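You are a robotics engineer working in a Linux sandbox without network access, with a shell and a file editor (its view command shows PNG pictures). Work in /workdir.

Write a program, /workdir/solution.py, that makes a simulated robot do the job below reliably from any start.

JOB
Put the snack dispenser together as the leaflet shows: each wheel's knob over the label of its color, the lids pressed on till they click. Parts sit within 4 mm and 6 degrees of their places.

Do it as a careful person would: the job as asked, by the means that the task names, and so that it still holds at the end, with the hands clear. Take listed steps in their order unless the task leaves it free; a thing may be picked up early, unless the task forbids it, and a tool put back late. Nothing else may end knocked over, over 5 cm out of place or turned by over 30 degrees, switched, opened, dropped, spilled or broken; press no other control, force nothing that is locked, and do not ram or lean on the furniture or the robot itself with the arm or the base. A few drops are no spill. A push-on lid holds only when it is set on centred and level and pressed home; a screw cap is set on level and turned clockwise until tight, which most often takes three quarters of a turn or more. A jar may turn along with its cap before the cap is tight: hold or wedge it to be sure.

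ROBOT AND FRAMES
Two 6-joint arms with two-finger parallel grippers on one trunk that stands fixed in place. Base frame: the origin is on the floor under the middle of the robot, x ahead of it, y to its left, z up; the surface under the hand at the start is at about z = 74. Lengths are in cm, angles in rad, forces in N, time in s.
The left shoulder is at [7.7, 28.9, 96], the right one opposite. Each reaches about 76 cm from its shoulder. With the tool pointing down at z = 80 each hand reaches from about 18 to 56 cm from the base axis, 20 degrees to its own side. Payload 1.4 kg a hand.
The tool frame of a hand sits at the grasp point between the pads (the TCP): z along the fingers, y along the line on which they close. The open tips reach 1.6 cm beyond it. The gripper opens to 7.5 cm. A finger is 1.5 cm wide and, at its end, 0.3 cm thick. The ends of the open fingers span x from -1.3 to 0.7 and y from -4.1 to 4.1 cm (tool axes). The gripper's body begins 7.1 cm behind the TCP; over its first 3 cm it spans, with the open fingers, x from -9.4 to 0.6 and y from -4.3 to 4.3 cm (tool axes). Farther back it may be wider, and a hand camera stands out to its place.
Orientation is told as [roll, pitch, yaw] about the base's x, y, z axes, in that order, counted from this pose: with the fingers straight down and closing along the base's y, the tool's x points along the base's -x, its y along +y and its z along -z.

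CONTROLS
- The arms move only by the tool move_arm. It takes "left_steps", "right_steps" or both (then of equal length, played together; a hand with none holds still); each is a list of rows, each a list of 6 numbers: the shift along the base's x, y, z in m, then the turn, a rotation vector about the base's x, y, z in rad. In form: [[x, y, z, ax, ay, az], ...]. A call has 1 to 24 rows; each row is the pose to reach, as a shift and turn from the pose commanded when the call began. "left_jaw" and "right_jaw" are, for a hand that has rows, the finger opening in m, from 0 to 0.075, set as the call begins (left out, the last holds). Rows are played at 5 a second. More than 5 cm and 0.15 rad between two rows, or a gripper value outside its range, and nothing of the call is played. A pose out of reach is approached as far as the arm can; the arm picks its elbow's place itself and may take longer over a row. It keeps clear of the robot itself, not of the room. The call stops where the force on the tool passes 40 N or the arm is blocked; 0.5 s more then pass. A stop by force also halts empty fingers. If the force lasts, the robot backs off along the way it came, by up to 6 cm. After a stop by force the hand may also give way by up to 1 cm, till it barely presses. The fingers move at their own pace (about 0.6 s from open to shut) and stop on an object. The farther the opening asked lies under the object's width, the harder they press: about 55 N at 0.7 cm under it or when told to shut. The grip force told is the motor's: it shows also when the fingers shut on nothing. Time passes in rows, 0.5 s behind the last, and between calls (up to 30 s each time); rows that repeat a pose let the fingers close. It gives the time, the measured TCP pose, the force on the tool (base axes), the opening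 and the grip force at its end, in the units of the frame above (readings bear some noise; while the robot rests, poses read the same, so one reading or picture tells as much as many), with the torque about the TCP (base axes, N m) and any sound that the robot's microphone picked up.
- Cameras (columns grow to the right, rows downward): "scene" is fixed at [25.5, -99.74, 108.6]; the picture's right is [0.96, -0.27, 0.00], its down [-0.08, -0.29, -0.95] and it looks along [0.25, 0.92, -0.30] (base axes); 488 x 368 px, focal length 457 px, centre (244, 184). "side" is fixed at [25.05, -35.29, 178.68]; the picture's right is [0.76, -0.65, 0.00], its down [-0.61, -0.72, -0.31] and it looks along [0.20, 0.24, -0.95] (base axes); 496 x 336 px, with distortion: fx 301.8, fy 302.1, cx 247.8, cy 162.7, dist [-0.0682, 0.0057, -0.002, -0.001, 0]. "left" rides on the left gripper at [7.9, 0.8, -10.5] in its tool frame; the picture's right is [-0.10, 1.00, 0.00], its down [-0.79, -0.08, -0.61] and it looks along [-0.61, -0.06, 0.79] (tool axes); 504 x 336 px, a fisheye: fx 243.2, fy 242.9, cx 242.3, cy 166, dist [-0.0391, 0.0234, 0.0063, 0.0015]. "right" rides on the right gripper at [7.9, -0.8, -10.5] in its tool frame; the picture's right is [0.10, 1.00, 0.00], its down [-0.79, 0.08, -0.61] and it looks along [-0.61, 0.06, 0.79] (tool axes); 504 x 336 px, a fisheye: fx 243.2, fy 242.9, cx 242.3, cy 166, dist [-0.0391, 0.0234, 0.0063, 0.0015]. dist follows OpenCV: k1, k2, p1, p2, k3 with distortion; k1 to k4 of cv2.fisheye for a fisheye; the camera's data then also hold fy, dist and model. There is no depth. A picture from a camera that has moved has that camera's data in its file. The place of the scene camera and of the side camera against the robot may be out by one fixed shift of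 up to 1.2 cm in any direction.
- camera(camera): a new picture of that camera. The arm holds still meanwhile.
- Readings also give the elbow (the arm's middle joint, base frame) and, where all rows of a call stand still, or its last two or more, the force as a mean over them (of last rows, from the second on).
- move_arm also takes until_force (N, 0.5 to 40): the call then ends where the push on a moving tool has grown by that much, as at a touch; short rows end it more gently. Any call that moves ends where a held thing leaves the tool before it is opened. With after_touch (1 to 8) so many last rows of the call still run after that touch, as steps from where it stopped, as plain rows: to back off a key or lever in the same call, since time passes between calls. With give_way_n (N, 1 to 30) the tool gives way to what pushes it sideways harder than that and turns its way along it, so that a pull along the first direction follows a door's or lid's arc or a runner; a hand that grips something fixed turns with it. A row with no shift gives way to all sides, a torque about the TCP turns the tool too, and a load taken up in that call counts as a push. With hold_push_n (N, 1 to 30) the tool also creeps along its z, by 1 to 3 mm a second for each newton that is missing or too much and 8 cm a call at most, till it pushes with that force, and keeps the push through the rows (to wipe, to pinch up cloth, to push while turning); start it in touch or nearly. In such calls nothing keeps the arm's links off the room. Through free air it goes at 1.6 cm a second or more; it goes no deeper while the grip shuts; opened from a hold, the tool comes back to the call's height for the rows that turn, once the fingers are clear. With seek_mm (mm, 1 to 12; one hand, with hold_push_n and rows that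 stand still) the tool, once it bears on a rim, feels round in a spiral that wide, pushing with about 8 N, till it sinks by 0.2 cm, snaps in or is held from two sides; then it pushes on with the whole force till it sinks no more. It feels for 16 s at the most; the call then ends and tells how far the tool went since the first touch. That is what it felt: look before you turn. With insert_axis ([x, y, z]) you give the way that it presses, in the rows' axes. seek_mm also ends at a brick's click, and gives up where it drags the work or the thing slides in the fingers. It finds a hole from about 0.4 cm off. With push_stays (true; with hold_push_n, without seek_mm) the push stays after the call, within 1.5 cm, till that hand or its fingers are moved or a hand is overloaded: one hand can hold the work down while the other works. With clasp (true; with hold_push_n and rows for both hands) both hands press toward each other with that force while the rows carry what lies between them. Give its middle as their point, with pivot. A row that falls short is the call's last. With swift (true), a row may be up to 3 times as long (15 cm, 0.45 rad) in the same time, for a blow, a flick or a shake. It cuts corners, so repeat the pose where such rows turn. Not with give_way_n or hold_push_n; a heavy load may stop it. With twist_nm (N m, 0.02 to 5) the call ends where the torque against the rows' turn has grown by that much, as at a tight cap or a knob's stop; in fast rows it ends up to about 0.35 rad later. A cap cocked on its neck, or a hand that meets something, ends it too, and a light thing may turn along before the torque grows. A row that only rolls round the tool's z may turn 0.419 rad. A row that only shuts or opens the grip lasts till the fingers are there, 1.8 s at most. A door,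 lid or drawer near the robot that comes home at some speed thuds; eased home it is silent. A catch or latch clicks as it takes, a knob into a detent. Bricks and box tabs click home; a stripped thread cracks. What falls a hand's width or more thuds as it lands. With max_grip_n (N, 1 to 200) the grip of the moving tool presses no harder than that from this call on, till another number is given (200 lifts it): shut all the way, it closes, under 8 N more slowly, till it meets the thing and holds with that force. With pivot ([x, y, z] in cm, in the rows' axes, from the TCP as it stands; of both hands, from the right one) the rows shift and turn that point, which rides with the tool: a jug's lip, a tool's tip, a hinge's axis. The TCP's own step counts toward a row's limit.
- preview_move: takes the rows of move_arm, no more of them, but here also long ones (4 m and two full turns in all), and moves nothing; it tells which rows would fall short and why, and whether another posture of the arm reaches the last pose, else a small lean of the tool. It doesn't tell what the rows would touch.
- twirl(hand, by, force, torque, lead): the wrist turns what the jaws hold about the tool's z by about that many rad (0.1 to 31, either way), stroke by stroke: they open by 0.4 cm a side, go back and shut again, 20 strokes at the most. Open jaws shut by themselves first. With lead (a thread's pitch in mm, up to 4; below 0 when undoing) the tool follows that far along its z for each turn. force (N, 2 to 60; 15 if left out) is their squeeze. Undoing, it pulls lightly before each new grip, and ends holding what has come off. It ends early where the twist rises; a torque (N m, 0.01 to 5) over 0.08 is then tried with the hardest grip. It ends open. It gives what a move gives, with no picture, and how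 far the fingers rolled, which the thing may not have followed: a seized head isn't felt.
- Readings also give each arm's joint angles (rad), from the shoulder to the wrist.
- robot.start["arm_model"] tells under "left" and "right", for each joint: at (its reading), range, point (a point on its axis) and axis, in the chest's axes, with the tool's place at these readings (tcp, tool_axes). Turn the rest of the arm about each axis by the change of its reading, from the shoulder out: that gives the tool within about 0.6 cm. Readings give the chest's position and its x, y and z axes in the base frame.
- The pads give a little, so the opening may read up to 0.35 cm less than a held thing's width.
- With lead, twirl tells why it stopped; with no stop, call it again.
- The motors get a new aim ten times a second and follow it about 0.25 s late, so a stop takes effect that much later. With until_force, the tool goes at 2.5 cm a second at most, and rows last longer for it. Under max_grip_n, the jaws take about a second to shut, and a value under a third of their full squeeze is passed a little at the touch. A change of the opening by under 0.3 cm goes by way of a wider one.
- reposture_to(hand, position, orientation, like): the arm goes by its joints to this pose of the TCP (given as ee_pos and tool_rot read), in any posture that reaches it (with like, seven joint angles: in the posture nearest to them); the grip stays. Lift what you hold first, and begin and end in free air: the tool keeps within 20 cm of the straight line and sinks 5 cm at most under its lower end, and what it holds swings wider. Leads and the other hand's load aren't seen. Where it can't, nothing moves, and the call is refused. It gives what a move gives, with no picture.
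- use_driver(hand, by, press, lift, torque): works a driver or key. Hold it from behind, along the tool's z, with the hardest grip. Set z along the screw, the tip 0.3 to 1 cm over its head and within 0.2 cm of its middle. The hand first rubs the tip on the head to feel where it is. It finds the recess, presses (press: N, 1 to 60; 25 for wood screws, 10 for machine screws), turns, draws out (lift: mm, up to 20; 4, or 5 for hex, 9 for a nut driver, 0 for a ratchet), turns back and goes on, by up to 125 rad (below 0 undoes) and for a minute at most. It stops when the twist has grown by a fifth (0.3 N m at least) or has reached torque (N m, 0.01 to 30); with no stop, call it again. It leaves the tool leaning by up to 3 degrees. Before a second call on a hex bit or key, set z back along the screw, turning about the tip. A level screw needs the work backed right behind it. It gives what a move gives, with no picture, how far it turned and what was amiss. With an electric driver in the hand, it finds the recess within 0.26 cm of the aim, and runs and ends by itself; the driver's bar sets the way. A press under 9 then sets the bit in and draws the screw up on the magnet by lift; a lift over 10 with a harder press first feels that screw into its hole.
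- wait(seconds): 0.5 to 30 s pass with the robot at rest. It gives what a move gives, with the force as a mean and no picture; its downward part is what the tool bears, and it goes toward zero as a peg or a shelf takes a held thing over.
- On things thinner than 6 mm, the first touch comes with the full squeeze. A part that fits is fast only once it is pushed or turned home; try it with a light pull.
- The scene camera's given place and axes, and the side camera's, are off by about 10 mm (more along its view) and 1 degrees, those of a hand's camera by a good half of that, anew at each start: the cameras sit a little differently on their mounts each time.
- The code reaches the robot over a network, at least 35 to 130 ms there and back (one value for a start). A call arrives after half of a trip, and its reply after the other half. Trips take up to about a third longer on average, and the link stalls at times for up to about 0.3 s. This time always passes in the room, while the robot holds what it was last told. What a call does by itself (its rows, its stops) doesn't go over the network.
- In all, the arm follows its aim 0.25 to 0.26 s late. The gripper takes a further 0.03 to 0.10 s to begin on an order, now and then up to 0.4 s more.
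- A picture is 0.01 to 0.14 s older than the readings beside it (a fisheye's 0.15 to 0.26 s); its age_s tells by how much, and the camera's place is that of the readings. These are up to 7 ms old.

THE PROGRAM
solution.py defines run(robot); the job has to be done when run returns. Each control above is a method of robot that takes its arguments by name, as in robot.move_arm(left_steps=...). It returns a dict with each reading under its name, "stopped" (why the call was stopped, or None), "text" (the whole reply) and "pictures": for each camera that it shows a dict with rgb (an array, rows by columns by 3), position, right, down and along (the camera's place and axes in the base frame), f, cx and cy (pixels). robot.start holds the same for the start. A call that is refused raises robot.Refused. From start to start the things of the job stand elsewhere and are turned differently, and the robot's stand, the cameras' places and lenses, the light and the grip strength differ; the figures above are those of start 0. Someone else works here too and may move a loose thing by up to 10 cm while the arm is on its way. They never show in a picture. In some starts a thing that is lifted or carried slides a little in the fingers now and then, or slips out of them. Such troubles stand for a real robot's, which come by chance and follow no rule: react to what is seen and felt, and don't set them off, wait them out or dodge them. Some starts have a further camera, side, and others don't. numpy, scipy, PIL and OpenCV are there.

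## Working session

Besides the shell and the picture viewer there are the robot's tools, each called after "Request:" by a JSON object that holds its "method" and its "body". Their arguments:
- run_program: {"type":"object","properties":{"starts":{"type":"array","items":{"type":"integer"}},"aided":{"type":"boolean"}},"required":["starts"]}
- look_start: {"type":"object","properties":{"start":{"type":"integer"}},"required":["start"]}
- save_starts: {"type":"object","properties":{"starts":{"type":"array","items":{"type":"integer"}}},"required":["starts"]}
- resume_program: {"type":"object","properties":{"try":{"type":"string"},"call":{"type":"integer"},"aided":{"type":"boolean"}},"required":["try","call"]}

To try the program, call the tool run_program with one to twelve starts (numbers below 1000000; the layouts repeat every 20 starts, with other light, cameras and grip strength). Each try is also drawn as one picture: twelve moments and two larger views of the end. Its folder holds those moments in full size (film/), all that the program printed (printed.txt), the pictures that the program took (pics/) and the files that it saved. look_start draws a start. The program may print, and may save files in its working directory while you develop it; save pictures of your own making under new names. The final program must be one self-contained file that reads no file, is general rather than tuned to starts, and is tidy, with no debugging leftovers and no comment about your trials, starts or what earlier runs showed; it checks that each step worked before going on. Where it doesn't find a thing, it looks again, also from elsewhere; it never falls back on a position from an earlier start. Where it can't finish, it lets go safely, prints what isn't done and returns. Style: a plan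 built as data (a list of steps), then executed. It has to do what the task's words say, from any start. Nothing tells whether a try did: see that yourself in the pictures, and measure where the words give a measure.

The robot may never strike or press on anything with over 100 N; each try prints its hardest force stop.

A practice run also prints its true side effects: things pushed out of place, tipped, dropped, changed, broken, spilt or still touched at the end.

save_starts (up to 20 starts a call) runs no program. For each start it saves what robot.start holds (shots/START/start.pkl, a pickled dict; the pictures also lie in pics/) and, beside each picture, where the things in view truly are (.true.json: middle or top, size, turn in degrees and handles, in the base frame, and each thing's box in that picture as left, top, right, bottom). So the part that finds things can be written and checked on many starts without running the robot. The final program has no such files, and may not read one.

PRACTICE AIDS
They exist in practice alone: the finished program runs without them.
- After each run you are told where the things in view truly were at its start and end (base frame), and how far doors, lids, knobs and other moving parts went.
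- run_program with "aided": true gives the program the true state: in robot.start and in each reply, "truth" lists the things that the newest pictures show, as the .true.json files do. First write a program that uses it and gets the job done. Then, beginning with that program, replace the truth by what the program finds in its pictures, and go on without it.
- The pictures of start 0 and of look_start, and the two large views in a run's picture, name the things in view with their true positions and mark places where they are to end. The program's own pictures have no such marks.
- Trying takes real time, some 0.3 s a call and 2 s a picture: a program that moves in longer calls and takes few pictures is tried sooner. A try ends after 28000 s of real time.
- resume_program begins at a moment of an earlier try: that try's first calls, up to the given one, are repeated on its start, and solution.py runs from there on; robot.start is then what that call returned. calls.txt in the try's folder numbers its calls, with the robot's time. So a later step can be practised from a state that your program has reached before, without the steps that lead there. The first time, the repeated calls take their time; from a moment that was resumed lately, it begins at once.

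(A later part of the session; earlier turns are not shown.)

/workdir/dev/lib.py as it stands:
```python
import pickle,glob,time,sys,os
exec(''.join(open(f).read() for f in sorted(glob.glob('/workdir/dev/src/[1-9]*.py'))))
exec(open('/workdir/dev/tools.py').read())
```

```bash
cd /workdir/dev; sed -n 1,330p src/8_job.py
```

```text
# -------------------------------------------------------------------- skills

ORDER = list(SEATS)
BOLDEST = ['foot', 'bridge', 'block', 'lid', 'canister', 'chute', 'green', 'orange', 'leg', 'leaflet']
GOOD_SITE, OPEN_SPOT, SITE_ROOM = (41, 0), (45, 30), [[both(15), both(9), (0, 30)]]
Move = namedtuple('Move', 'cost thing hand grasp to')
COST = attrgetter('cost')

# Poses of the left hand (point, heading, tilt, roll) from which its camera sees the table; the right one mirrors them.
OVERVIEW = [((37, 14, 102), -0.5, 17, 0), ((47, 16, 100), -0.35, 20, -0.5), ((47, 36, 100), 0.1, 20, 0.5),
            ((34, 42, 98), -1.1, 3, 0), ((30, 30, 97), 0.05, 2, 0)]
PARKED = ((27, 48, 100), 0.6, 10, 0)


def mirrored(hand, point, heading, tilt, roll):
    k = SIDE[hand]
    return tool_pose(np.multiply(point, (1, k, 1)), k * heading, tilt * DEG, k * roll)


class Scout(Mover):
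    """Knows which parts are where, and which of them are fitted."""

    def __init__(self, robot):
        super().__init__(robot)
        self.labels, self.clicked, self.handled = {}, set(), False

    @property
    def foot(self):
        return self.world.all('foot')[0]

    def fitted(self, kind=None):
        return [thing for thing in self.world.things if thing.side is not None and kind in (None, thing.kind)]

    def loose(self, *kinds):
        return [thing for thing in self.world.things if thing.side is None and thing.kind in kinds]

    def sides(self, kind):
        """The seats of a kind that are still empty."""
        every = [0] if kind == 'bridge' else [-1, 1] if PARTS[kind] == 2 else [self.labels[kind]]
        return [side for side in every if side not in [part.side for part in self.fitted(kind)]]

    def supports(self, kind, side):
        into = SEATS[kind].into
        return self.world.all('foot') if into == 'foot' else [part for part in self.fitted(into) if part.side * side >= 0]

    def home(self, thing, side):
        """The seat's pose in the foot's frame, if the thing sits in it."""
        T = inv(self.world.where(self.foot)) @ self.world.where(thing)
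        home = min([seat_pose(thing.kind, side) @ turn for turn in SEATS[thing.kind].turns],
                   key=lambda seat: norm(gap(T, seat)[3:]))
        error = gap(T, home)
        spins = thing.kind == 'leg' or thing.kind in self.labels
        sits = norm(error[:2]) < 0.8 and error[2] < 0.45 and (spins or norm(error[3:]) < 6 * DEG)
        return home if sits and (thing.kind != 'lid' or side in self.clicked) else None

    def look(self, hand, *doubted, among=None):
        """Takes a picture and gives the things that it confirms. Doubted things are sought farther round."""
        world, view, seen = self.world, self.picture(hand), []
        world.see_fingers(hand, view)
        for thing in sorted(among or world.things, key=lambda t: (t.grasp is not None, BOLDEST.index(t.kind))):
            if thing.kind == 'leaflet':
                continue
            slip = world.IN_HAND if thing.grasp else world.SEATED if thing.parent else world.NUDGED
            fit = world.see(hand, view, thing, [0.3 * slip] + [10 * slip] * (thing in doubted or bool(thing.grasp)))
            if fit and margin(thing, fit) > 0:
                seen.append(thing)
                thing.gone = False
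            elif fit and not thing.parent:
                tones = view.sample(place(thing.T, thing.shape.body), world.hiders(thing))[1]
                thing.gone |= len(tones) > 40 and likeness(tones - world.greys[hand], 'table').mean() > 0.7
        return seen

    def park(self, hand):
        T = mirrored(hand, *PARKED)
        if norm(gap(T, self.world.tool(hand))[:3]) > 4:
            self.travel(hand, T, None if self.world.held(hand) else 3.0)

    def sight(self, hand, point):
        return point - self.world.where(self.world.arms[hand].camera)[:3, 3]

    def watch(self, hand, point, across=np.zeros(3)):
        """Brings a free hand's camera to bear on a point, if it can."""
        T = self.planner.vantage(hand, point, across)
        if T is not None:
            self.travel(hand, T, 3.0)
        return T is not None

    def shots(self, overview, points):
        """Pictures by both hands: from the overview poses that have room, and of each point from two sides."""
        world, shots = self.world, []

        def shoot(hand):
            view = self.picture(hand)
            world.see_fingers(hand, view)
            shots.append(Shot(hand, view, self.reply))

        for hand in sorted(SIDE, key=lambda h: -SIDE[h] * world.tool(h)[1, 3]):
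            self.park(hand)
        for hand in SIDE:
            shoot(hand)
            for stand in overview:
                T = self.planner.roomy(hand, mirrored(hand, *stand))
                if T is not None:
                    self.travel(hand, T, 3.0)
                    shoot(hand)
            for point, second in product(points, (0, 1)):
                if SIDE[hand] * point[1] > -25 and self.watch(hand, point, second * self.sight(hand, point)):
                    shoot(hand)
            self.park(hand)
        return shots

    def likely(self, kind):
        """Poses at which a missing thing is sought first: where it was, its seats and, for a leg, the packing block."""
        poses = [trace.T for trace in self.world.traces if trace.kind == kind][-2:]
        poses += [block.T @ pose(p=(x, 0, 0.4)) for block in self.world.all('block') for x in both(3.5) if kind == 'leg']
        if kind in SEATS and self.world.all('foot'):
            poses += [self.foot.T @ seat_pose(kind, side) for side in self.sides(kind) if self.supports(kind, side)]
        return poses

    def survey(self):
        """Finds the missing things and checks the known ones, if need be from further places."""
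        world, first = self.world, self.world.table is None
        overview, spots = self.shots(OVERVIEW, world.last_seen()), []
        for least in (0.07, 0.05, 0.03, 0.03):
            finder, known = Finder(world, overview + (spots and self.shots([], spots))), list(world.things)
            if first:
                finder.learn_table()
            self.seek(finder, least)
            finder.check(known)
            if not set(known) <= set(world.things):
                self.seek(finder, least)
            if first:
                finder.learn_table()
            spots = finder.strange_spots()[:3] if world.missing() else []
            world.read(self.reply)
            if not spots:
                return world.traces.clear()
        raise Trouble('not found: ' + ', '.join(NAMES[kind] for kind in world.missing()))

    def seek(self, finder, least):
        """Takes the clear finds first. Once parts have been handled, they may also have fallen."""
        def find_all(guesses, least):
            for kind, count in PARTS.items():
                while len(self.world.all(kind)) < count and self.find(finder, kind, guesses(kind), least):
                    pass

        find_all(finder.by_colour, 0.09)
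        if self.handled and self.world.missing():
            find_all(partial(finder.by_edges, spots=self.world.last_seen() + finder.strange_spots()), least)
        find_all(finder.by_colour, 0.04)

    def find(self, finder, kind, guesses, least):
        thing = finder.find(kind, self.likely(kind), guesses, least)
        if thing and kind == 'foot':
            unturned = any(trace.kind == kind and norm(gap(trace.T, thing.T)[3:]) < 0.3 for trace in self.world.traces)
            labels = finder.labels(thing) or unturned and self.labels
            if not labels:
                self.world.things.remove(thing)
                return False
            self.labels = labels
        for side in self.sides(kind) if thing and kind in SEATS and self.world.all('foot') else []:
            if self.supports(kind, side) and self.home(thing, side) is not None:
                thing.side, thing.home = side, self.home(thing, side)
                self.world.hand_over(thing, self.foot)
        return thing is not None


class Handler(Scout):
    """Picks things up and lets go of them."""

    def grip(self, hand, thing, grasp):
        world = self.world
        if any(other.gone for other in world.things):
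            raise Trouble('a thing is not where it was')
        self.park(OTHER[hand])
        self.travel(hand, way_out(world.where(thing) @ grasp.T, BACK_OFF), grasp.opening)
        outside, self.handled = world.tool(hand), True
        try:
            self.close_in(hand, thing, grasp)
        except Trouble:
            self.planner.failures[hand, id(grasp)] += 2
            self.jaw(hand, grasp.opening)
            self.slide(hand, outside, 0.7)
            world.forget(thing)
            raise
        world.hand_over(thing, world.arms[hand].tool)
        world.loosen(thing, variances((0.12, 0.2, 0.12), 2.5))
        thing.grasp = grasp

    def close_in(self, hand, thing, grasp):
        """Nears a thing in stages, with a look before each, and shuts the fingers on it."""
        world, planned, name = self.world, self.world.where(thing), NAMES[thing.kind]
        for distance in (2.2, 0, None):
            seen = thing in self.look(hand, thing) or distance is None and not thing.gone
            if not seen or norm(gap(world.where(thing), planned) * [1, 1, 1, 6, 6, 6]) > 1.5:
                raise Trouble('the %s is not where it was' % name)
            if distance is None:
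                self.settle(hand, world.where(thing) @ grasp.T)
            elif not self.slide(hand, way_out(world.where(thing) @ grasp.T, distance), 0.6, until_force=20):
                raise Trouble('the hand met something at the %s' % name)
        if abs(self.jaw(hand, 0) - grasp.width) > 0.6:
            raise Trouble('the hand missed the %s' % name)

    def lift(self, hand, thing, grasp):
        self.grip(hand, thing, grasp)
        self.slide(hand, shifted(self.world.tool(hand), LIFT * UP), 0.6)
        self.check_hold(hand, self.look(hand))

    def check_hold(self, hand, seen):
        """The fingers' opening tells whether they hold a thing; for a thin wall the pictures have to."""
        thing = self.world.held(hand)
        if self.world.widths[hand] < max(thing.grasp.width - 1.2, 0.08 * (thing not in seen)):
            self.lose(hand)

    def let_go(self, hand, parent, T, spread):
        """Opens the hand and draws it back; the thing is then expected at T in its new parent."""
        world, thing = self.world, self.world.held(hand)
        opening, thing.grasp = thing.grasp.opening, None
        world.reset(thing, parent, T, spread)
        self.jaw(hand, opening)
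        self.slide(hand, way_out(world.tool(hand), BACK_OFF), 0.7)

    def set_down(self, hand, T):
        world, thing = self.world, self.world.held(hand)
        self.travel(hand, shifted(T, LIFT * UP) @ inv(thing.T))
        self.check_hold(hand, self.look(hand))
        if self.slide(hand, shifted(T, 0.8 * UP) @ inv(thing.T), 0.5, until_force=25):
            self.settle(hand, shifted(T, 0.8 * UP) @ inv(thing.T), upright=0.3)
            self.slide(hand, shifted(T, -0.25 * UP) @ inv(thing.T), 0.25, until_force=15)
        self.rest(hand, T)

    def rest(self, hand, T):
        """Lets go of a thing that rests on the table much as at T."""
        thing = self.world.held(hand)
        self.let_go(hand, None, twist(T, gap(self.world.where(thing), T) * [1, 1, 0, 0, 0, 1]), 4 * self.world.NUDGED)
        if thing not in self.look(hand, thing):
            thing.gone = True

    def stroke(self, hand, thing, tools):
        """Goes down beside a thing with shut fingers and pushes it."""
        self.park(OTHER[hand])
        self.travel(hand, way_out(tools[0], BACK_OFF), 0)
        self.look(hand, thing)
        if self.slide(hand, tools[0], 0.5, until_force=15):
            self.slide(hand, tools[1], 0.5, until_force=25)
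            thing.T = shifted(thing.T, (self.world.tool(hand) - tools[0])[:3, 3] * [0.8, 0.8, 0])
        self.slide(hand, way_out(self.world.tool(hand), BACK_OFF), 0.7)

    def free_hands(self):
        """Puts what the hands hold back on the table."""
        for hand in SIDE:
            thing = self.world.held(hand)
            if thing and thing.kind == 'foot':
                self.rest(hand, on_table(pose(), 0, 0, yaw_of(self.world.where(thing))))
            elif thing:
                self.check_hold(hand, [thing])
                self.put_back(hand, thing)

    def withdraw(self):
        """Leaves the hands empty and out of the way, as far as that can be done."""
        for action in [self.free_hands] * 2 + [partial(self.park, hand) for hand in SIDE]:
            try:
                action()
            except Trouble as trouble:
                print('Trouble:', trouble)

    def put_back(self, hand, thing):
        here, held = self.world.where(thing), [thing.grasp._replace(T=inv(thing.T))]
        if self.planner.gap_at(hand, self.world.tool(hand)) < 0.5:
            self.slide(hand, shifted(self.world.tool(hand), LIFT * UP), 0.5)
        self.park(OTHER[hand])
        spots, others = self.planner.spots(thing, [], 300), self.planner.bodies(thing)
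        costs = [self.planner.costs(hand, held, T, LIFT, others)[0] + norm(gap(T, here)[:3]) / 15 + 3 * (T[2, 2] < 0.9)
                 for T in spots]
        if not np.isfinite(costs).any():
            raise Trouble('no room to put down the %s' % NAMES[thing.kind])
        self.set_down(hand, spots[np.argmin(costs)])


class Builder(Handler):
    """Chooses how to carry out each step, and does it."""

    def seat(self, kind, side):
        """A part's place in the foot's frame, following how the parts under it sit."""
        T = seat_pose(kind, side)
        below = [part for part in self.supports(kind, side) if part.parent]
        if not below:
            return T
        mouths = np.array([[part.home[0, 3] or T[0, 3], 0, T[2, 3] + SEATS[kind].depth] for part in below])
        moves = [part.T @ inv(part.home) for part in below]
        shifts = np.array([place(move, [mouth])[0] - mouth for move, mouth in zip(moves, mouths)])
        yaw = yaw_of(moves[0]) if len(below) == 1 else np.diff(shifts[:, 1])[0] / np.diff(mouths[:, 0])[0]
        return twist(T, np.r_[np.clip(shifts.mean(0)[:2], -0.3, 0.3), 0, 0, 0, np.clip(yaw, -0.04, 0.04)])

    def built_before(self, kind, F):
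        """The foot at F, with the parts that go on before this kind."""
        return [(self.foot.shape.boxes, F)] + [
            (SHAPES[earlier].boxes, F @ seat_pose(earlier, side)) for earlier in ORDER[:ORDER.index(kind)]
            for side in self.sides(earlier) + [part.side for part in self.fitted(earlier)]]

    def left_lying(self, thing):
        """The other things that will still be on the table when this one is fitted."""
        later = self.loose(*FIXTURES, *ORDER[ORDER.index(thing.kind):])
        return [(other.shape.boxes, self.world.where(other)) for other in later if other is not thing]

    def seat_costs(self, hand, thing, side, F, grasps=None):
        mates = self.built_before(thing.kind, F)
        mates += [(part.shape.boxes, F @ part.T) for part in self.fitted(thing.kind)]
        grasps = grasps or GRASPS[thing.kind]
        return self.planner.seat_costs(hand, thing.kind, side, F, grasps, self.left_lying(thing), mates)

    def onward(self, thing, F, sides=None):
        """Each hand's grasp costs for seating a thing."""
        return {hand: np.min([self.seat_costs(hand, thing, side, F)[0] for side in sides or self.sides(thing.kind)], 0)
                for hand in SIDE}

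    def direct(self, thing, onward, others=None, T=None):
        """The best single grasp from the table to the seat."""
        costs = {hand: onward[hand] + self.planner.pick_costs(hand, thing, T, np.isfinite(onward[hand]), others)
                 for hand in SIDE}
        hand = min(SIDE, key=lambda h: costs[h].min())
        return Move(costs[hand].min(), thing, hand, GRASPS[thing.kind][costs[hand].argmin()], None)

    def aside(self, thing, F, sides=None, avoid=()):
        """The best way to set a thing down where it can later be taken to its seat, with the foot at F."""
        planner, best = self.planner, Move(np.inf, thing, None, None, None)
        picks = {hand: planner.pick_costs(hand, thing) for hand in SIDE}
        if not np.isfinite(list(picks.values())).any():
```

```bash
cd /workdir/dev; sed -n 330,640p src/8_job.py
```

```text
        if not np.isfinite(list(picks.values())).any():
            return best
        onward, here = self.onward(thing, F, sides), self.world.where(thing)
        later = self.built_before(thing.kind, F) + self.left_lying(thing)
        for k, T in enumerate(planner.spots(thing, [(SITE_ROOM, F), *avoid], 900)):
            if k > 200 and best.cost < 12:
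                break
            cost = norm(gap(T, here)[:3]) / 40 + min(self.direct(thing, onward, later, T).cost,
                                                     20 + norm((T - F)[:3, 3]) / 5 + 10 * (T[2, 2] < 0.9))
            for hand in SIDE:
                puts = cost + picks[hand] + planner.pick_costs(hand, thing, T, cost + picks[hand] < best.cost)
                if puts.min() < best.cost:
                    best = Move(puts.min(), thing, hand, GRASPS[thing.kind][puts.argmin()], T)
        return best

    def make_room(self, things):
        """Moves away one of the fewest parts that keep the hands from one of these things."""
        planner = self.planner
        for count, thing in product((1, 2, 3), things):
            near = [other for other in self.loose(*ORDER[1:]) if 0 < norm((thing.T - other.T)[:3, 3]) < 25]
            for blockers in combinations(near, count):
                others = planner.bodies(thing, self.foot, *blockers, *self.fitted())
                if np.isfinite([planner.pick_costs(hand, thing, others=others) for hand in SIDE]).any():
                    room = [([[both(16), both(16), (0, 30)]], on_table(pose(), *thing.T[:2, 3], 0))]
                    move = min([self.aside(other, self.foot.T, avoid=room) for other in blockers], key=COST)
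                    if np.isfinite(move.cost):
                        return self.carry_out(move)
        self.shove(things)

    def pushes(self, thing):
        """The straight pushes that take a thing clear of others, with the tool's poses at both ends."""
        planner, T = self.planner, self.world.where(thing)
        skin, others = place(T, thing.shape.skin), planner.bodies(thing)
        under = np.r_[place(T, [thing.shape.middle])[0, :2], max(skin[:, 2].min(), TABLE)]
        for heading, run in product(AROUND, (3, 6, 10, 15, 21)):
            frame = pose(rz(heading * DEG), under)
            way, (along, aside, _) = frame[:3, 0], place(inv(frame), skin).T
            gaps = Obstacles(others).clearance(skin + np.linspace(0, run, 2 + run)[:, None, None] * way, 0)
            if gaps.min() < min(gaps[0], 0.5) - 0.3 or self.world.inland(skin + run * way).min() < 2:
                continue
            ends = [shifted(frame, (along[abs(aside) < 1.5].min() + ahead) * way) for ahead in (-1.6, run - 0.4)]
            then = min(*[planner.pick_costs(hand, thing, shifted(T, run * way)).min() for hand in SIDE],
                       30 + norm(abs(under + run * way)[:2] - OPEN_SPOT))
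            for hand in SIDE:
                costs = planner.costs(hand, PUSHES, ends[0], 0, others, [(thing.shape.boxes, T)])
                for U in np.linspace(*ends, 3 + run // 4)[1:]:
                    costs += planner.costs(hand, PUSHES, U, 0, [], others, np.isfinite(costs))
                push = PUSHES[costs.argmin()]
                yield Move(costs.min() / 8 + then + run / 4 - gaps[-1], thing, hand, push, ends @ push.T)

    def shove(self, things):
        """Pushes one of the things along with shut fingers. Where it ends up is left to the next survey."""
        move = min(chain(*map(self.pushes, things)), key=COST, default=None)
        if move is None or not np.isfinite(move.cost):
            raise Trouble('no way to get at the %s' % NAMES[things[0].kind])
        self.stroke(move.hand, move.thing, move.to)
        self.world.forget(move.thing)
        raise Trouble('the %s had to be pushed clear' % NAMES[move.thing.kind])

    def carry_out(self, move):
        if not np.isfinite(move.cost):
            return self.make_room([move.thing])
        self.lift(move.hand, move.thing, move.grasp)
        self.set_down(move.hand, move.to)

    def clear_foot(self):
        """Takes away the loose parts that lie on or against the foot."""
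        built = Obstacles([(part.shape.boxes, self.world.where(part)) for part in [self.foot] + self.fitted()])
        for thing in self.loose(*ORDER):
            if built.clearance(place(thing.T, thing.shape.skin)[None], 0) < 0.6:
                self.carry_out(self.aside(thing, self.foot.T))

    def gather(self):
        """Fetches the parts that the hands could not get at once the dispenser stands before them."""
        F = self.world.where(self.foot)
        for thing in sorted(self.loose(*ORDER[2:]), key=lambda t: t.T[0, 3]):
            later = self.built_before(ORDER[min(ORDER.index(thing.kind) + 1, len(ORDER) - 1)], F) + self.left_lying(thing)
            now, then = [min(self.planner.pick_costs(hand, thing, others=others).min() for hand in SIDE)
                         for others in (None, later)]
            if then > now + 2:
                self.carry_out(self.aside(thing, F))

    def site_cost(self, F):
        """How hard the parts are to seat with the foot at F."""
        others = [(thing.shape.boxes, self.world.where(thing)) for thing in self.loose(*FIXTURES)]

        def cost(kind, side, beside=()):
            mates = self.built_before(kind, F) + [(SHAPES[kind].boxes, F @ seat_pose(kind, s)) for s in beside]
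            near = max(SIDE, key=lambda h: SIDE[h] * sum(self.world.where(t)[1, 3] for t in self.world.all(kind)))
            seat, least = SEATS[kind], np.inf
            for hand, extra in ((near, 0), (OTHER[near], 4)):
                for turn in seat.turns if kind in self.labels else seat.turns[:1]:
                    if least > extra + 1:
                        costs = self.planner.costs(hand, GRASPS[kind], F @ seat_pose(kind, side) @ turn,
                                                   seat.depth + HOVER, others, mates)
                        least = min(least, extra + (costs + [g.cost for g in GRASPS[kind]]).min())
            return least

        total = 0.0
        for kind in ORDER[::-1]:
            sides = self.sides(kind)
            if np.isfinite(total):
                total += (cost(kind, sides[0]) if len(sides) == 1 else
                          min(cost(kind, first) + cost(kind, -first, [first]) for first in sides))
        return total

    @cached_property
    def site_costs(self):
        return np.array([min(30, self.site_cost(on_table(pose(), *GOOD_SITE, yaw * DEG))) for yaw in AROUND])

    def sweep(self, path):
        """The loose things that the foot would meet on a path, or None if it cannot go there."""
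        world, skin = self.world, self.foot.shape.skin
        rim = place(path, skin[(skin[:, 2] == 0) & (abs(skin[:, :2]) > (12, 6)).any(1)])
        inland = world.inland(rim).min(1)
        if inland.min() < min(-1, inland[0] - 0.3) or inland[-1] < min(0, inland[0]):
            return None
        met = []
        for thing in self.loose(*FIXTURES, *ORDER):
            gaps = Obstacles([(thing.shape.boxes, world.where(thing))]).clearance(rim, 0)
            if gaps.min() < min(1.6, gaps[0] - 0.3):
                if thing.kind in (*FIXTURES, 'leg'):
                    return None
                met.append(thing)
        return met

    def drag(self, F, swing, cleared):
        """The best way to make a swing from F, once the cleared things are gone."""
        path, grasps = F @ swing.path, GRASPS['foot']
        others = self.planner.bodies(self.foot, *cleared)
        costs = {hand: np.array([g.cost / 4 if g.T[0, 3] * swing.end > 0 else np.inf for g in grasps]) for hand in SIDE}
        for hand, T in product(SIDE, path[[0, -1, 4, 2, 6]]):
            costs[hand] += self.planner.costs(hand, grasps, T, 0, others, only=np.isfinite(costs[hand])) / 10
        hand = min(SIDE, key=lambda h: costs[h].min())
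        return Move(costs[hand].min(), self.foot, hand, grasps[costs[hand].argmin()], path)

    def plan_site(self):
        """The first of up to two drags to a better site, with the things in its way and all poses to come."""
        start = self.world.where(self.foot)
        least, best = self.site_cost(start) - 1, None
        if least < self.site_costs.min() + 2:
            return None
        ends = np.array([swing.path[-1] for swing in SWINGS])
        sites = (start @ ends)[:, None] @ np.r_[[pose()], ends]
        efforts = np.array([swing.cost for swing in SWINGS])
        efforts = efforts[:, None] + np.r_[0, efforts]
        hopes = efforts + 0.5 * np.maximum(norm(sites[..., :2, 3] - GOOD_SITE) - 3, 0) + np.interp(
            np.arctan2(sites[..., 1, 0], sites[..., 0, 0]), np.radians(AROUND), self.site_costs, period=2 * np.pi)
        firsts, judged = {}, 0
        for k in np.argsort(hopes, None):
            i, j = np.unravel_index(k, hopes.shape)
            if hopes[i, j] + 0.5 > least or judged > 25 and best:
                break
            if i not in firsts:
                met = self.sweep(start @ SWINGS[i].path)
                firsts[i] = met, met is not None and self.drag(start, SWINGS[i], met)
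            met, first = firsts[i]
            if not first or not np.isfinite(first.cost):
                continue
            onward = first.to[-1] @ SWINGS[j - 1].path if j else first.to[-1:]
            later = self.sweep(onward)
            if later is None:
                continue
            cost = first.cost + 1.5 * len(set(met + later))
            if j and hopes[i, j] + cost < least:
                cost += self.drag(first.to[-1], SWINGS[j - 1], met + later).cost
            if hopes[i, j] + cost < least:
                judged += 1
                cost += efforts[i, j] + self.site_cost(sites[i, j])
                if cost < least:
                    least, best = cost, (first, met, np.r_[first.to, onward])
        return best

    def place_foot(self):
        """Walks the foot, by one socket and then the other, to where the arms can build on it."""
        world, foot = self.world, self.foot
        for _ in range(0 if self.fitted() else 5):
            plan = self.plan_site()
            if plan is None:
                return
            move, met, poses = plan
            for thing in met:
                self.carry_out(self.aside(thing, poses[-1], avoid=[(SITE_ROOM, T) for T in poses[::2]]))
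            self.grip(move.hand, foot, move.grasp)
            for k, tool in enumerate(move.to[1:] @ inv(foot.T)):
                free = self.slide(move.hand, tool, 0.8, until_force=25)
                if k % 2 or not free:
                    world.may_turn(foot, world.tool(move.hand)[:3, 3], 4)
                    self.look(move.hand)
                if not free:
                    break
            self.rest(move.hand, move.to[-1])

    def next_side(self, kind):
        """Of two empty seats, the one that a part in the other would hinder most."""
        F = self.world.where(self.foot)
        hand = max(SIDE, key=lambda h: SIDE[h] * sum(self.world.where(t)[1, 3] for t in self.loose(kind)))

        def hindered(side):
            mates = self.built_before(kind, F) + [(SHAPES[kind].boxes, F @ seat_pose(kind, -side))]
            return self.planner.seat_costs(hand, kind, side, F, GRASPS[kind], [], mates)[0].min()
        return max(self.sides(kind), key=hindered)

    def fit_all(self, kind):
        while self.sides(kind):
            self.fit(kind)

    def fit(self, kind):
        """Puts a loose part into its seat, by way of the table if one grasp will not do."""
        side = self.next_side(kind)
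        if any(part.side * side >= 0 and part.kind in ORDER[ORDER.index(kind) + 1:] for part in self.fitted()):
            raise Trouble('the place of the %s is built over' % NAMES[kind])
        for _ in range(7):
            F, things = self.world.where(self.foot), self.loose(kind)
            move = min([self.direct(thing, self.onward(thing, F, [side])) for thing in things], key=COST)
            if move.cost > (30 if kind == 'leg' else 6):
                detour = min([self.aside(thing, F, [side]) for thing in things], key=COST)
                if detour.cost + 2 < move.cost:
                    self.carry_out(detour)
                    continue
            if np.isfinite(move.cost):
                self.lift(move.hand, move.thing, move.grasp)
                return self.insert(move.hand, side)
            self.make_room(things)
        raise Trouble('no way to bring the %s to its place' % NAMES[kind])

    def best_turn(self, hand, side):
        """Of the turns in which the held part may sit, the easiest for the grip as it is, or else as it was planned."""
        thing, F = self.world.held(hand), self.world.where(self.foot)
        for grasp in (thing.grasp._replace(T=inv(thing.T)), thing.grasp):
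            cost, turn = self.seat_costs(hand, thing, side, F, [grasp])
            if np.isfinite(cost[0]):
                return SEATS[thing.kind].turns[turn[0]]
        raise Trouble('the %s cannot be fitted from this grip' % NAMES[thing.kind])

    def insert(self, hand, side):
        """Carries the held part over its seat, leads it in under both cameras and lets go."""
        world, thing = self.world, self.world.held(hand)
        kind, seat, other = thing.kind, SEATS[thing.kind], OTHER[hand]
        turn = self.best_turn(hand, side)

        def tool_for(stage):
            return world.where(self.foot) @ self.seat(kind, side) @ stage @ turn @ inv(thing.T)

        def height():
            return (inv(world.where(self.foot)) @ world.where(thing))[2, 3] - seat.z

        def observe():
            seen = sum([self.look(eye, self.foot) for eye in eyes], [])
            self.check_hold(hand, seen)
            if thing not in seen:
                raise Trouble('the %s has shifted in the hand' % NAMES[kind])
            if not set(seen) & {self.foot, *self.fitted()}:
                raise Trouble('the dispenser is not where it was')

        mouth = place(world.where(self.foot) @ seat_pose(kind, side), [seat.depth * UP])[0]
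        self.travel(hand, tool_for(pose(p=(seat.depth + HOVER) * UP)))
        eyes = [hand] + [other] * self.watch(other, mouth, self.sight(hand, mouth))
        observe()
        for attempt, deeper in enumerate((0, 0, 0.22, -0.22)):
            T = world.where(self.foot) @ self.seat(kind, side)
            way = ways_in(kind, side)[self.planner.entry_costs(hand, kind, side, T, turn @ inv(thing.T)).argmin()]
            way = shifted(way, deeper * unit(self.sight(hand, mouth) * [1, 1, 0]) @ T[:3, :3])
            self.slide(hand, tool_for(way[0]), 0.5)
            if attempt:
                world.loosen(self.foot, 0.2 * world.NUDGED)
                eyes = [hand] + [other] * self.watch(other, mouth, self.sight(other, mouth))
            observe()
            self.settle(hand, tool_for(way[0]), thing.T[:3, 3], 0.3)
            above = self.aims[hand]
            self.sounds.clear()
            self.creep(hand, [tool_for(stage) for stage in way], thing.T[:3, 3])
            for _ in range(4 * (kind == 'lid')):
                if height() < 0.6 and not self.heard_click():
                    self.creep(hand, [tool_for(pose()), tool_for(pose(p=-0.3 * UP))], thing.T[:3, 3])
            world.loosen(thing, 0.3 * world.IN_HAND)
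            self.look(hand, among=[thing])
            if self.heard_click() if kind == 'lid' else height() < 0.4:
                break
            self.shift(hand, gap(above, self.aims[hand]), 0.5)
        else:
            raise Trouble('the %s does not go in' % NAMES[kind])
        if kind == 'lid':
            self.clicked.add(side)
        thing.side, thing.home = side, seat_pose(kind, side) @ turn
        self.let_go(hand, self.foot, self.seat(kind, side) @ turn, world.SEATED)
        seen = sum([self.look(eye, thing) for eye in eyes], [])
        if kind != 'lid' and self.home(thing, side) is None:
            world.forget(thing)
        if thing not in seen or thing not in world.things:
            raise Trouble('the %s is not seen to sit in its place' % NAMES[kind])

    def heard_click(self):
        return any(word in sound for sound in self.sounds for word in ('snap', 'click'))

    def inspect(self):
        """Looks at the finished dispenser from several sides."""
        middle = self.world.where(self.foot)[:3, 3] + 16 * UP
        Finder(self.world, self.shots([], [middle])).check(list(self.world.things))
        self.world.read(self.reply)
        for thing in self.fitted():
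            if thing.kind != 'lid' and self.home(thing, thing.side) is None:
                self.world.forget(thing)
        if self.world.missing():
            raise Trouble('not in place: ' + ', '.join(NAMES[kind] for kind in self.world.missing()))
```

```bash
cd /workdir/dev; cat tools.py log.py drop.py; cat tr.sh; cat ed.py; cat t11.py; cat par.sh pick.py
```

```text
import pickle,time,os
np.set_printoptions(precision=2,suppress=True,linewidth=170)
TNAMES={'dispenser foot':'foot','bridge board':'bridge','steel leg':'leg','chute':'chute','orange paddle wheel':'orange','green paddle wheel':'green','clear canister':'canister','canister lid':'lid','packing block':'block'}
def true_world(things):
    W=[]
    for t in things:
        if t['name'] not in TNAMES: continue
        n=TNAMES[t['name']]; z={'leg':74.4,'green':75.88,'orange':75.58}.get(n,74.)
        W.append([n,pose(rz(np.radians(t['yaw'])),(t['centre'][0],t['centre'][1],z))])
    return W
def draw(view,world,z=2,only=None):
    o=cv2.resize((255*(view.rgb[:,:,::-1].clip(0,255)/255.)**.7).astype(np.uint8),None,fx=z,fy=z,interpolation=cv2.INTER_CUBIC)
    for t in world.things:
        if only and t not in only: continue
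        m=view.edges(t.shape,world.where(t),world.hiders(t))
        if not len(m.points): continue
        pos,w=view.peaks(m,3); _,q=match(pos,w,np.zeros(len(pos)),.8)
        for p,k in zip(m.pixels,q): cv2.circle(o,tuple(int(x) for x in ((p+.5)*z-.5)*16),12,(0,255,0) if k>.5 else (0,0,255),-1,cv2.LINE_AA,4)
    return np.ascontiguousarray(o[::-1,::-1])
def tile(ims,n):
    ims=ims+[np.zeros_like(ims[0])]*(-len(ims)%n)
    return np.vstack([np.hstack(ims[i:i+n]) for i in range(0,len(ims),n)])
def dg(v): return np.r_[v[:3]*10,np.degrees(v[3:])]
import re,inspect,traceback
LOG=open('log.txt','w'); NPIC=[0]; CUR=[]; T00=time.time(); TRUTH=[]; SEEN=[]; QUIET=[0]
def say(*a): print(*a,file=LOG,flush=True)
def relto(self,t):
    R=inv(self.world.where(self.foot))@self.world.where(t); S=self.seat(t.kind,CUR[0])
    return min([gap(R,S@u) for u in SEATS[t.kind].turns],key=lambda e:norm(e[3:]))
_play=Mover.play
def play(self,hand,aims,jaw=None,**o):
    if not len(aims): return True
    a0=self.reading(hand)
    try: ok=_play(self,hand,aims,jaw,**dict(o))
    except Trouble as e: say('   PLAY TROUBLE',e,self.reply['text'][-400:]); raise
    r=self.reply
    extra=[l[:230] for l in r['text'].split('\n') if not re.match(r'(left|right|chest|time)[ _]',l) and l.strip()]
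    extra=[re.sub(r': the force on the tool changed.*',' FORCE',l) for l in extra]
    if not ok: extra=[str(r['stopped'])[:300]]+extra
    if not ok and not o: say('STOP',inverse(hand,np.array(aims))[[0,-1]].round(2).tolist(),inverse(hand,self.reading(hand)).round(2))
    rel=''; t=self.world.held(hand)
    if t and CUR and t.kind in SEATS:
        e=relto(self,t)
        if norm(e[:3])<9: rel=f' rel{dg(e).round(1)}'
    if len(aims)>1 or o or not ok or extra or norm(gap(a0,self.reading(hand))[:3])>.03:
        say(f"   t{r['time_s']:.0f} #{NCALL[0]} {hand[0]} n{len(aims)} {'' if jaw is None else 'jaw%.1f'%jaw} {list(o.values()) or ''} at{self.world.tool(hand)[:3,3]} off{dg(gap(self.reading(hand),aims[-1]))[:3].round(1)}{'' if norm(gap(self.reading(hand),aims[-1])[3:])<.03 else ' R%.0f'%(norm(gap(self.reading(hand),aims[-1])[3:])/DEG)} F{np.array(r[hand+'_contact_force']).round(0)} w{r[hand+'_width']}"+rel, extra or '')
    return ok
Mover.play=play
_see=World.see
def see(self,hand,view,t,slips):
    T0=t.T.copy(); f=_see(self,hand,view,t,slips); d=dg(gap(t.T,T0))
    if f: SEEN.append(f'{t.kind[:3]}{f.support*100:.0f}/{f.count:.0f}'+('' if margin(t,f)>0 else '!')+(str(d.round(1)) if norm(d)>1.2 else ''))
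    return f
World.see=see
def snapshot(W,hand,v,tag):
    NPIC[0]+=1; v.T=W.where(W.arms[hand].camera); cv2.imwrite(f'v{NPIC[0]:03d}_{hand[0]}_{tag}.jpg',draw(v,W,2),[1,85])
_look=Scout.look
def look(self,hand,*a,**k):
    SEEN.clear(); out=_look(self,hand,*a,**k); W=self.world; tag=inspect.stack()[1].function.strip('<>')
    snapshot(W,hand,self.view,tag); say(f'  LOOK {NPIC[0]} {hand[0]} {tag}',' '.join(SEEN),['GONE '+t.kind for t in W.things if t.gone] or '')
    for h in SIDE:
        t=W.held(h)
        if t and CUR and t.kind in SEATS:
            e=relto(self,t)
            if norm(e[:3])<9:
                err=''; sup=self.supports(t.kind,CUR[0])[0]; a,b=terr(W,t),terr(W,sup)
                if a is not None and b is not None: err=f'est-true {(W.where(self.foot)[:3,:3].T@(a-b)*10).round(1)}'
                say('    REL',hand[0],f'{np.degrees(np.arctan2(*self.sight(hand,W.where(t)[:3,3])[1::-1])):.0f}',dg(e).round(1),err)
    return out
Scout.look=look
def wrapm(cls,name,fmt):
    f=getattr(cls,name)
    def g(self,*a,**k):
        say(name.upper(),fmt(self,*a,**k),f'[{time.time()-T00:.0f}s #{NCALL[0]}]'); return f(self,*a,**k)
    setattr(cls,name,g)
def gd(g): return f'z{g.T[:3,2]} p{g.T[:3,3]} w{g.width}'
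def pt(W,t):
    T=W.where(t); return f'{t.kind[:3]}({T[0,3]:.0f},{T[1,3]:.0f},{yaw_of(T)/DEG:.0f}{"" if T[2,2]>.9 else " LYING"}{"" if t.side is None else " s%d"%t.side})'
wrapm(Handler,'grip',lambda s,h,t,g:(CUR.clear() or '')+f'{pt(s.world,t)} {h} {gd(g)}')
wrapm(Handler,'set_down',lambda s,h,T:(CUR.clear() or '')+f'{s.world.held(h).kind} {h} {T[:2,3]} {yaw_of(T)/DEG:.0f}')
wrapm(Builder,'insert',lambda s,h,side:(CUR.clear(),CUR.append(side)) and f'{s.world.held(h).kind} {h} {side}')
wrapm(World,'forget',lambda W,t:pt(W,t)+' by '+inspect.stack()[2].function)
_shots=Scout.shots; ALLSHOTS=[]
def shots(self,*a):
    CUR.clear(); out=_shots(self,*a); ALLSHOTS.extend(out); say('SHOTS',len(out),[np.round(p).tolist() for p in a[1]],f'[{time.time()-T00:.0f}s]'); return out
Scout.shots=shots
def dump(self,tag):
    W=deepcopy(self.world); n=NPIC[0]+1
    for sh in Finder(W,ALLSHOTS).replay(W,ALLSHOTS): snapshot(W,sh.hand,sh.view,tag)
    ALLSHOTS.clear(); say(tag.upper(),f'pics {n}-{NPIC[0]}',' '.join(pt(W,t)+('' if terr(W,t) is None else str((terr(W,t)*10).round().astype(int))) for t in W.things),self.labels,f'[{time.time()-T00:.0f}s]')
_survey=Scout.survey
def survey(self):
    try: _survey(self)
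    finally:
        dump(self,'survey')
        if self.world.table is not None:
            ins=self.world.inland(GROUND)>0; say('TABLE',[int(GROUND[ins[:,j],j,0].min()) if ins[:,j].any() else None for j in (36,76,116)],GROUND[40,ins[40],1][[0,-1]])
Scout.survey=survey
_inspect=Builder.inspect
def inspect_(self):
    try: _inspect(self)
    finally: dump(self,'inspect'); say('FITTED',[(t.kind,t.side,dg(gap(t.T,t.home)).round(1).tolist()) for t in self.fitted()])
PLAN=[s._replace(action=inspect_) if s.action is _inspect else s for s in PLAN]
_verdict=Finder.margins
def verdict(self,world,thing,most=None):
    SEEN.clear(); m=_verdict(self,world,thing,most); v=np.mean([0]+m)
    if most is None: say(f'   VERDICT {pt(world,thing)} {v:.2f}',' '.join(x.split('[')[0][3:] for x in SEEN))
    else: BEST.append((v,pt(world,thing)))
    return m
Finder.margins=verdict; BEST=[]
_find=Finder.find
def find(self,kind,likely,rests,least):
    BEST.clear(); t0=time.process_time(); t=_find(self,kind,likely,rests,least); say('  FIND',kind,least,'YES' if t else 'NO',len(BEST),f'{time.process_time()-t0:.0f}s',[f'{v:.2f}{p}' for v,p in sorted(BEST)[::-1][:3]]); return t
Finder.find=find
_init=Trouble.__init__
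def tinit(self,*a): Exception.__init__(self,*a); say('TROUBLE',*a,[f.name for f in traceback.extract_stack()[-6:-1]],f'#{NCALL[0]}')
Trouble.__init__=tinit
MID={'foot':1.9,'bridge':.8,'leg':5.25,'chute':4.4,'canister':5.6,'lid':1.35,'block':1.3}
def terr(W,t):
    c=place(W.where(t),[(0,.065*(t.kind not in MID),MID.get(t.kind,0))])[0]; d=[c-u['centre'] for u in TRUTH if TNAMES.get(u['name'])==t.kind]
    d=[e for e in d if norm(e)<4]
    return min(d,key=norm) if d else None
def picture(self,hand):
    self.play(hand,[self.aims[hand]]); r=self.robot.camera(camera=hand); TRUTH[:]=r.get('truth',[]); self.view=View(r['pictures'][hand]); return self.view
Mover.picture=picture
NCALL=[0]
class Counted:
    def __init__(s,r): s.r=r; s.start=r.start; s.Refused=r.Refused
    def move_arm(s,**k): NCALL[0]+=1; return s.r.move_arm(**k)
    def camera(s,**k): NCALL[0]+=1; return s.r.camera(**k)
_run=run
def run(robot):
    try: _run(Counted(robot))
    except Exception: say(traceback.format_exc()); print(traceback.format_exc()[-700:])
DROPS=[]; DRNG=[]; NDROP=3
_travel=Mover.travel
def travel(self,hand,T,jaw=None):
    t=self.world.held(hand)
    if not DRNG:
        DRNG.append(np.random.default_rng(int(self.robot.start['pictures']['left']['rgb'].sum())%100003)); r=DRNG[0]
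        for k in r.permutation(KINDS)[:NDROP]:
            k=str(k); k=k if k!='wheel' else str(r.choice(['orange','green'])); DROPS.append([k,int(r.integers(2)) if PARTS[k]==2 else 0])
        say('WILL DROP',DROPS)
    for d in DROPS:
        if t and d[0]==t.kind:
            d[1]-=1
            if d[1]==-1:
                q=self.planner.route(hand,inverse(hand,self.reading(hand)),self.joints_for(hand,T),self.world.widths[hand]); k=int(len(q)*DRNG[0].uniform(.2,.8))
                self.play(hand,forward(hand,q[:k+1])); say('DROPPING',t.kind,self.world.where(t)[:3,3],f'#{NCALL[0]}')
                self.play(hand,forward(hand,q[k:k+3]),min(7.5,t.grasp.width+1.5)); self.lose(hand)
    return _travel(self,hand,T,jaw)
Mover.travel=travel
KINDS=['leg','bridge','chute','wheel','canister','lid']
#!/bin/bash
# short digest of runs
for d in /workdir/runs/$1*; do echo "== $(basename $d): $(grep -E '^(GRIP|SET_DOWN|INSERT|TROUBLE|FORGET|SURVEY)' $d/log.txt | sed -E 's/^GRIP (...)\(([^)]*)\) (.).*/\1\U\3/; s/^SET_DOWN.*/>T/; s/^INSERT.*/+/; s/^TROUBLE ([^[]*)\[.*(#[0-9]+)/<<\1\2>>/; s/^FORGET (.*) by (\w+).*/(forget \1 \2)/; s/^SURVEY.*/S/' | tr '\n' ' ' | sed 's/ >T/>T/g; s/ +/+/g')"; done
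def sub(f,*pairs):
    f='/workdir/dev/'+f; s=open(f).read()
    for a,b in zip(pairs[::2],pairs[1::2]):
        if isinstance(a,tuple): i=s.index(a[0]); j=s.index(a[1],i) if a[1] else len(s); s=s[:i]+b+s[j:]
        else: assert s.count(a)==1,(f,a,s.count(a)); s=s.replace(a,b)
    open(f,'w').write(s)
exec(open('/workdir/dev/fake.py').read()); exec(open('/workdir/dev/phys.py').read())
class Done(Exception): pass
class Rec(Dry):
    def insert(s,hand,side):
        t=s.world.held(hand); super().insert(hand,side)
        if t is s.dropped: raise Done
    def set_down(s,h,T):
        t=s.world.held(h); super().set_down(h,T)
        if t is s.dropped and T[2,2]>.9 and t.kind!='leg' and QUICK: raise Done
    def stroke(s,hand,thing,tools):
        T=thing.T; s.note.append(f'PUSH{thing.kind[:3]}{hand[0]}{norm((tools[-1]-tools[0])[:3,3]):.0f}'); super().stroke(hand,thing,tools); thing.T=T
        simulate(s.world,None,path=tools,seconds=1.5); s.note[-1]+=':'+state(s.world,thing)+f'({thing.T[0,3]:.0f},{thing.T[1,3]:.0f})'; s.pushed=thing
    def survey(s):
        if s.world.traces: s.world.things.append(s.pushed); s.world.traces.clear()
        super().survey()
QUICK=True; TRIES_PER_STEP=5
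def load(k,i):
    w,u,hand,tool,P,labels,clicked=pickle.load(open(f'/tmp/drops_{k}.pkl','rb'))[i]
    s=setup(k); s.__class__=Rec; W=s.world; keep=W.things; W.things=[]; new={}
    for t in w.things:
        n=new[t]=W.put(t.kind,w.where(t),variances(.1,.5)); n.side,n.home=t.side,t.home
    for t in w.things:
        if t.parent: W.hand_over(new[t],new[t.parent])
    keep,W.things=W.things,[]
    for h in SIDE: s.park(h)
    W.things=keep; s.labels,s.clicked,s.handled,s.dropped=labels,clicked,True,new[u]; s.note=[f'#{i} {u.kind} {state(w,u)} ({u.T[0,3]:.0f},{u.T[1,3]:.0f})']; return s
if sys.argv[0].endswith('t11.py'):
  for a in sys.argv[1:]:
    k,i=map(int,a.split(':')); s=load(k,i); t0=time.time()
    try: dry(k,s)
    except Done: print(k,'OK',f'{time.time()-t0:.0f}s',' '.join(s.note),flush=True)
#!/bin/bash
cd /workdir; export OMP_NUM_THREADS=1 OPENBLAS_NUM_THREADS=1; f=$1; shift; printf '%s\n' "$@" | timeout 570 xargs -P2 -n1 python3 dev/$f 2>&1 | sed -E 's/Trouble: //g; s/(<<[^>]*>> ?)\1+/\1*/g' | cut -c1-${W:-230}
import sys,random,collections,re
kinds,n=sys.argv[1].split(','),int(sys.argv[2]); idx=collections.Counter(); L=collections.defaultdict(list)
for l in open('/tmp/drops.txt'):
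    p=l.split()
    if len(p)==5:
        if p[2][:4] not in ('FLOO','INVE'): L[p[1]].append(f'{p[0]}:{idx[p[0]]}')
        idx[p[0]]+=1
random.seed(1)
for k in kinds: print(*random.sample(L[k],n))
```

```bash
cd /workdir/dev; cat r2.py rp.py; cat fake.py; cat t6.py; ls /tmp/case_* /tmp/drops_*; ls ../runs | tail -30
```

```text
exec(open('/workdir/dev/rp.py').read())
k,kind=sys.argv[1:3]; W,shots,labels=pickle.load(open(f'/tmp/case_{k}.pkl','rb')); F=Finder(W,shots)
if hasattr(W,'lost'): W.traces=[Trace(kind,pose(p=W.lost[0]))]
t0=time.time(); spots=W.last_seen()+F.strange_spots(); print(np.round(spots).tolist(),time.time()-t0); res=[]
for poses in F.by_edges(kind,spots[:4]):
    for T in poses:
        w=deepcopy(W); t=w.put(kind,T,F.spread(kind,T)); p0=pt(w,t); m=F.margins(w,t,4); sc=np.mean([0]+m)-.02*(F.spread(kind,T) is F.LEANING); res.append((sc,len(res),w,t))
        if sc>-.02: print(f'{sc:.2f}',p0,'->',pt(w,t),np.round(m,2))
print(time.time()-t0)
_,_,w,t=max(res); F.margins(w,t); print(pt(w,t)); c=place(t.T,t.shape.body).mean(0)
sh=sorted([s for s in shots if len(s.view.sample(place(t.T,t.shape.body),w.hands())[0])>40],key=lambda s:norm(s.view.T[:3,3]-c))[:8]
overlay(w,sh,[t],4,4,(*c,45),f'/workdir/v/{k}.png')
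exec(open('/workdir/dev/lib.py').read())
import json,re
class Stub:
    class Refused(Exception): pass
def recorded(run):
    """camera call number -> (hand, file stem)"""
    d=glob.glob(f'/workdir/runs/{run}')[0]
    calls=[int(l.split()[0]) for l in open(d+'/calls.txt') if l.split()[-1]=='camera' or ' camera' in l]
    fs=sorted([f for f in glob.glob(d+'/pics/*.png') if not f.split('/')[-1].startswith('000_')],key=lambda f:int(f.split('/')[-1].split('_')[0]))
    assert len(fs)==len(calls),(len(fs),len(calls))
    return list(zip(calls,fs))
def pic(f):
    p=json.load(open(f[:-4]+'.json')); p['rgb']=cv2.imread(f)[:,:,::-1].copy(); return p
class Replay(Builder):
    def __init__(s,run):
        r=Stub(); r.start=pickle.load(open(f'/workdir/shots/{run.split("start")[1]}/start.pkl','rb')); super().__init__(r); s.rec=recorded(run)
        s.mount={h:inv(read_pose(r.start,h))@camera_pose(r.start['pictures'][h]) for h in SIDE}; s.queue=[]
    def load(s,after,n):
        out=[]; W=s.world
        for c,f in [x for x in s.rec if x[0]>after][:n]:
            h='left' if 'left' in f.split('/')[-1] else 'right'; p=pic(f); r={}
            for hand,T in ((h,camera_pose(p)@inv(s.mount[h])),(OTHER[h],forward(OTHER[h],W.joints(OTHER[h],mirrored(OTHER[h],*PARKED))))):
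                r[hand+'_ee_pos']=T[:3,3]; r[hand+'_tool_rot']=Rotation.from_matrix(T[:3,:3]@DOWN).as_euler('xyz'); r[hand+'_width']=3.0
            s.reply=r; W.read(r); v=View(p); W.see_fingers(h,v); out.append(Shot(h,v,r))
        return out
    def shots(s,*a):
        if not s.queue: raise Trouble('no more shots')
        s.last=s.load(*s.queue.pop(0)); return s.last
def pt(W,t):
    T=W.where(t); return f'{t.kind[:3]}({T[0,3]:.1f},{T[1,3]:.1f},{T[2,3]:.1f} '+(f'{yaw_of(T)/DEG:.0f}' if T[2,2]>.98 else f'z{T[:3,2].round(2)}')+f'{"" if t.side is None else " s%d"%t.side})'
def overlay(W,shots,only=None,n=2,z=2,crop=None,out='/workdir/v/a.png'):
    ims=[]
    for sh in Finder(W,shots).replay(W,shots):
        if crop is None: ims.append(draw(sh.view,W,z,only))
        else:
            im=draw(sh.view,W,z,only)[::-1,::-1]; c=sh.view.pixels(np.array(crop[:3],float))*z; r=crop[3]*z
            if not sh.view.inside(c/z): continue
            ims.append(cv2.getRectSubPix(np.ascontiguousarray(im),(2*r,2*r),tuple(map(float,c)))[::-1,::-1])
    cv2.imwrite(out,tile(ims,n))
exec(open('/workdir/dev/lib.py').read())
import json
def truth_of(s):
    out={}
    for f in glob.glob(f'/workdir/shots/{s}/pics/*.true.json'):
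        d=json.load(open(f)); d=d if isinstance(d,list) else d['things']
        for t in d: out[(t['name'],tuple(t['centre']))]=t
    return list(out.values())
class Fake:
    class Refused(Exception): pass
    def __init__(s,k):
        s.start=pickle.load(open(f'/workdir/shots/{k}/start.pkl','rb')); s.r=dict(s.start); s.T={h:read_pose(s.r,h) for h in SIDE}; s.rows=0; s.b=None; s.w=0
    def move_arm(s,**a):
        r=dict(s.r,stopped=None,text='heard: snap')
        for h in SIDE:
            if h+'_steps' in a:
                st=np.array(a[h+'_steps']); s.rows+=len(st)+3
                d=np.diff(np.vstack([np.zeros(6),st]),axis=0); assert norm(d[:,:3]).max()<.05
                Rs=Rotation.from_rotvec(np.vstack([np.zeros(3),st[:,3:]])); assert (Rs[1:]*Rs[:-1].inv()).magnitude().max()<.15
                s.T[h]=T=twist(s.T[h],st[-1]*[100,100,100,1,1,1]); r[h+'_ee_pos']=T[:3,3]; r[h+'_tool_rot']=Rotation.from_matrix(T[:3,:3]@DOWN).as_euler('xyz')
                if h+'_jaw' in a: r[h+'_width']=a[h+'_jaw']*100 or s.w
        s.r=r; return r
class Dry(Builder):
    def look(s,hand,*a,**k): return list(s.world.things)
    def survey(s):
        for h in SIDE: s.park(h)
        if not s.handled:
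            for hand in SIDE:
                n=0
                for stand in OVERVIEW:
                    T=s.planner.roomy(hand,mirrored(hand,*stand))
                    if T is not None: s.travel(hand,T,3.0); n+=1
                s.park(hand)
                if n<len(OVERVIEW): s.note.append(f'(over{n})')
    def inspect(s): pass
    def grip(s,h,t,g):
        s.robot.w=g.width; s.note.append(f"{t.kind[:3]}{h[0].upper()}{np.degrees(np.arccos(-(s.world.where(t)@g.T)[2,2])):.0f}{'p' if g.width<1 else 'x' if g.cost>3 else ''}"); super().grip(h,t,g)
    def set_down(s,h,T): s.note[-1]+='>T'+'L'*int(T[2,2]<.9); super().set_down(h,T)
    def rest(s,h,T):
        t=s.world.held(h); super().rest(h,T)
        if t.kind=='foot': s.note[-1]+=f'>({t.T[0,3]:.0f},{t.T[1,3]:.0f},{yaw_of(t.T)/DEG:.0f})'
    def watch(s,*a,**k):
        ok=super().watch(*a,**k)
        if not ok: s.note[-1]+='(nowatch)'
        return ok
def setup(k):
    R=Fake(k); s=Dry(R); W=s.world; s.note=[]
    for n,T in true_world(truth_of(k)): W.put(n,T,variances((.1,.1,.01),(.1,.1,.7)))
    P=np.vstack([place(t.T,t.shape.skin) for t in W.things]); x0=min(33,P[:,0].min()-1.5); ym=(P[:,1].min()+P[:,1].max())/2
    W.table=np.array([[-1,0,x0],[1,0,-x0-70],[0,1,-ym-61],[0,-1,ym-61.]])
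    W.put('leaflet',pose(rz(-np.pi/2),(max(P[:,0].max()+8,76),ym,TABLE)),variances(1,1))
    o=1 if k%2 else -1; s.labels={'orange':o,'green':-o}; s.note.append(f'e{x0:.0f}')
    return s
def dry(k,s=None):
    t0=time.time(); s=s or setup(k)
    global print; p=print; print=lambda *a:s.note.append('<<'+' '.join(map(str,a))+'>>')
    try: left=execute(s,[Step(x.goal,getattr(type(s),x.action.__name__),x.arguments) for x in PLAN]); s.withdraw()
    finally: print=p
    print(k,'UNDONE' if left else 'ok',f'{time.time()-t0:.0f}s sim{s.robot.rows/5:.0f}',' '.join(s.note),flush=True); return s
if sys.argv[0].endswith('fake.py'):
    for k in sys.argv[1:]: dry(int(k))
exec(open('/workdir/dev/fake.py').read())
import traceback
_r=Planner.route
def route(self,hand,a,b,o):
    try: return _r(self,hand,a,b,o)
    except Trouble:
        cl=self.room(hand,o); e=np.array([a,b]); print([f.name for f in traceback.extract_stack()[-5:-1]],hand,'held',self.world.held(hand) and self.world.held(hand).kind,'ends',cl(e),self.world.tool_at(hand,e)[:,:3,3].round(0).tolist(),e.round(1).tolist()); raise
Planner.route=route
for k in sys.argv[1:]: dry(int(k))
/tmp/case_a.pkl
/tmp/case_b.pkl
/tmp/case_c.pkl
/tmp/case_d.pkl
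/tmp/drops_0.pkl
/tmp/drops_1.pkl
/tmp/drops_10.pkl
/tmp/drops_11.pkl
/tmp/drops_12.pkl
/tmp/drops_13.pkl
/tmp/drops_14.pkl
/tmp/drops_15.pkl
/tmp/drops_16.pkl
/tmp/drops_17.pkl
/tmp/drops_18.pkl
/tmp/drops_19.pkl
/tmp/drops_2.pkl
/tmp/drops_3.pkl
/tmp/drops_4.pkl
/tmp/drops_5.pkl
/tmp/drops_6.pkl
/tmp/drops_7.pkl
/tmp/drops_8.pkl
/tmp/drops_9.pkl
012_start5
013_start5
014_start3
015_start3
016_start3
017_start3
018_start3
019_start3
020_start3
021_start3
022_start100
022_start101
022_start104
022_start107
022_start109
022_start113
023_start205
023_start209
024_start200
024_start201
024_start202
024_start203
024_start204
024_start206
024_start207
024_start208
025_start206
025_start301
025_start302
025_start303
```

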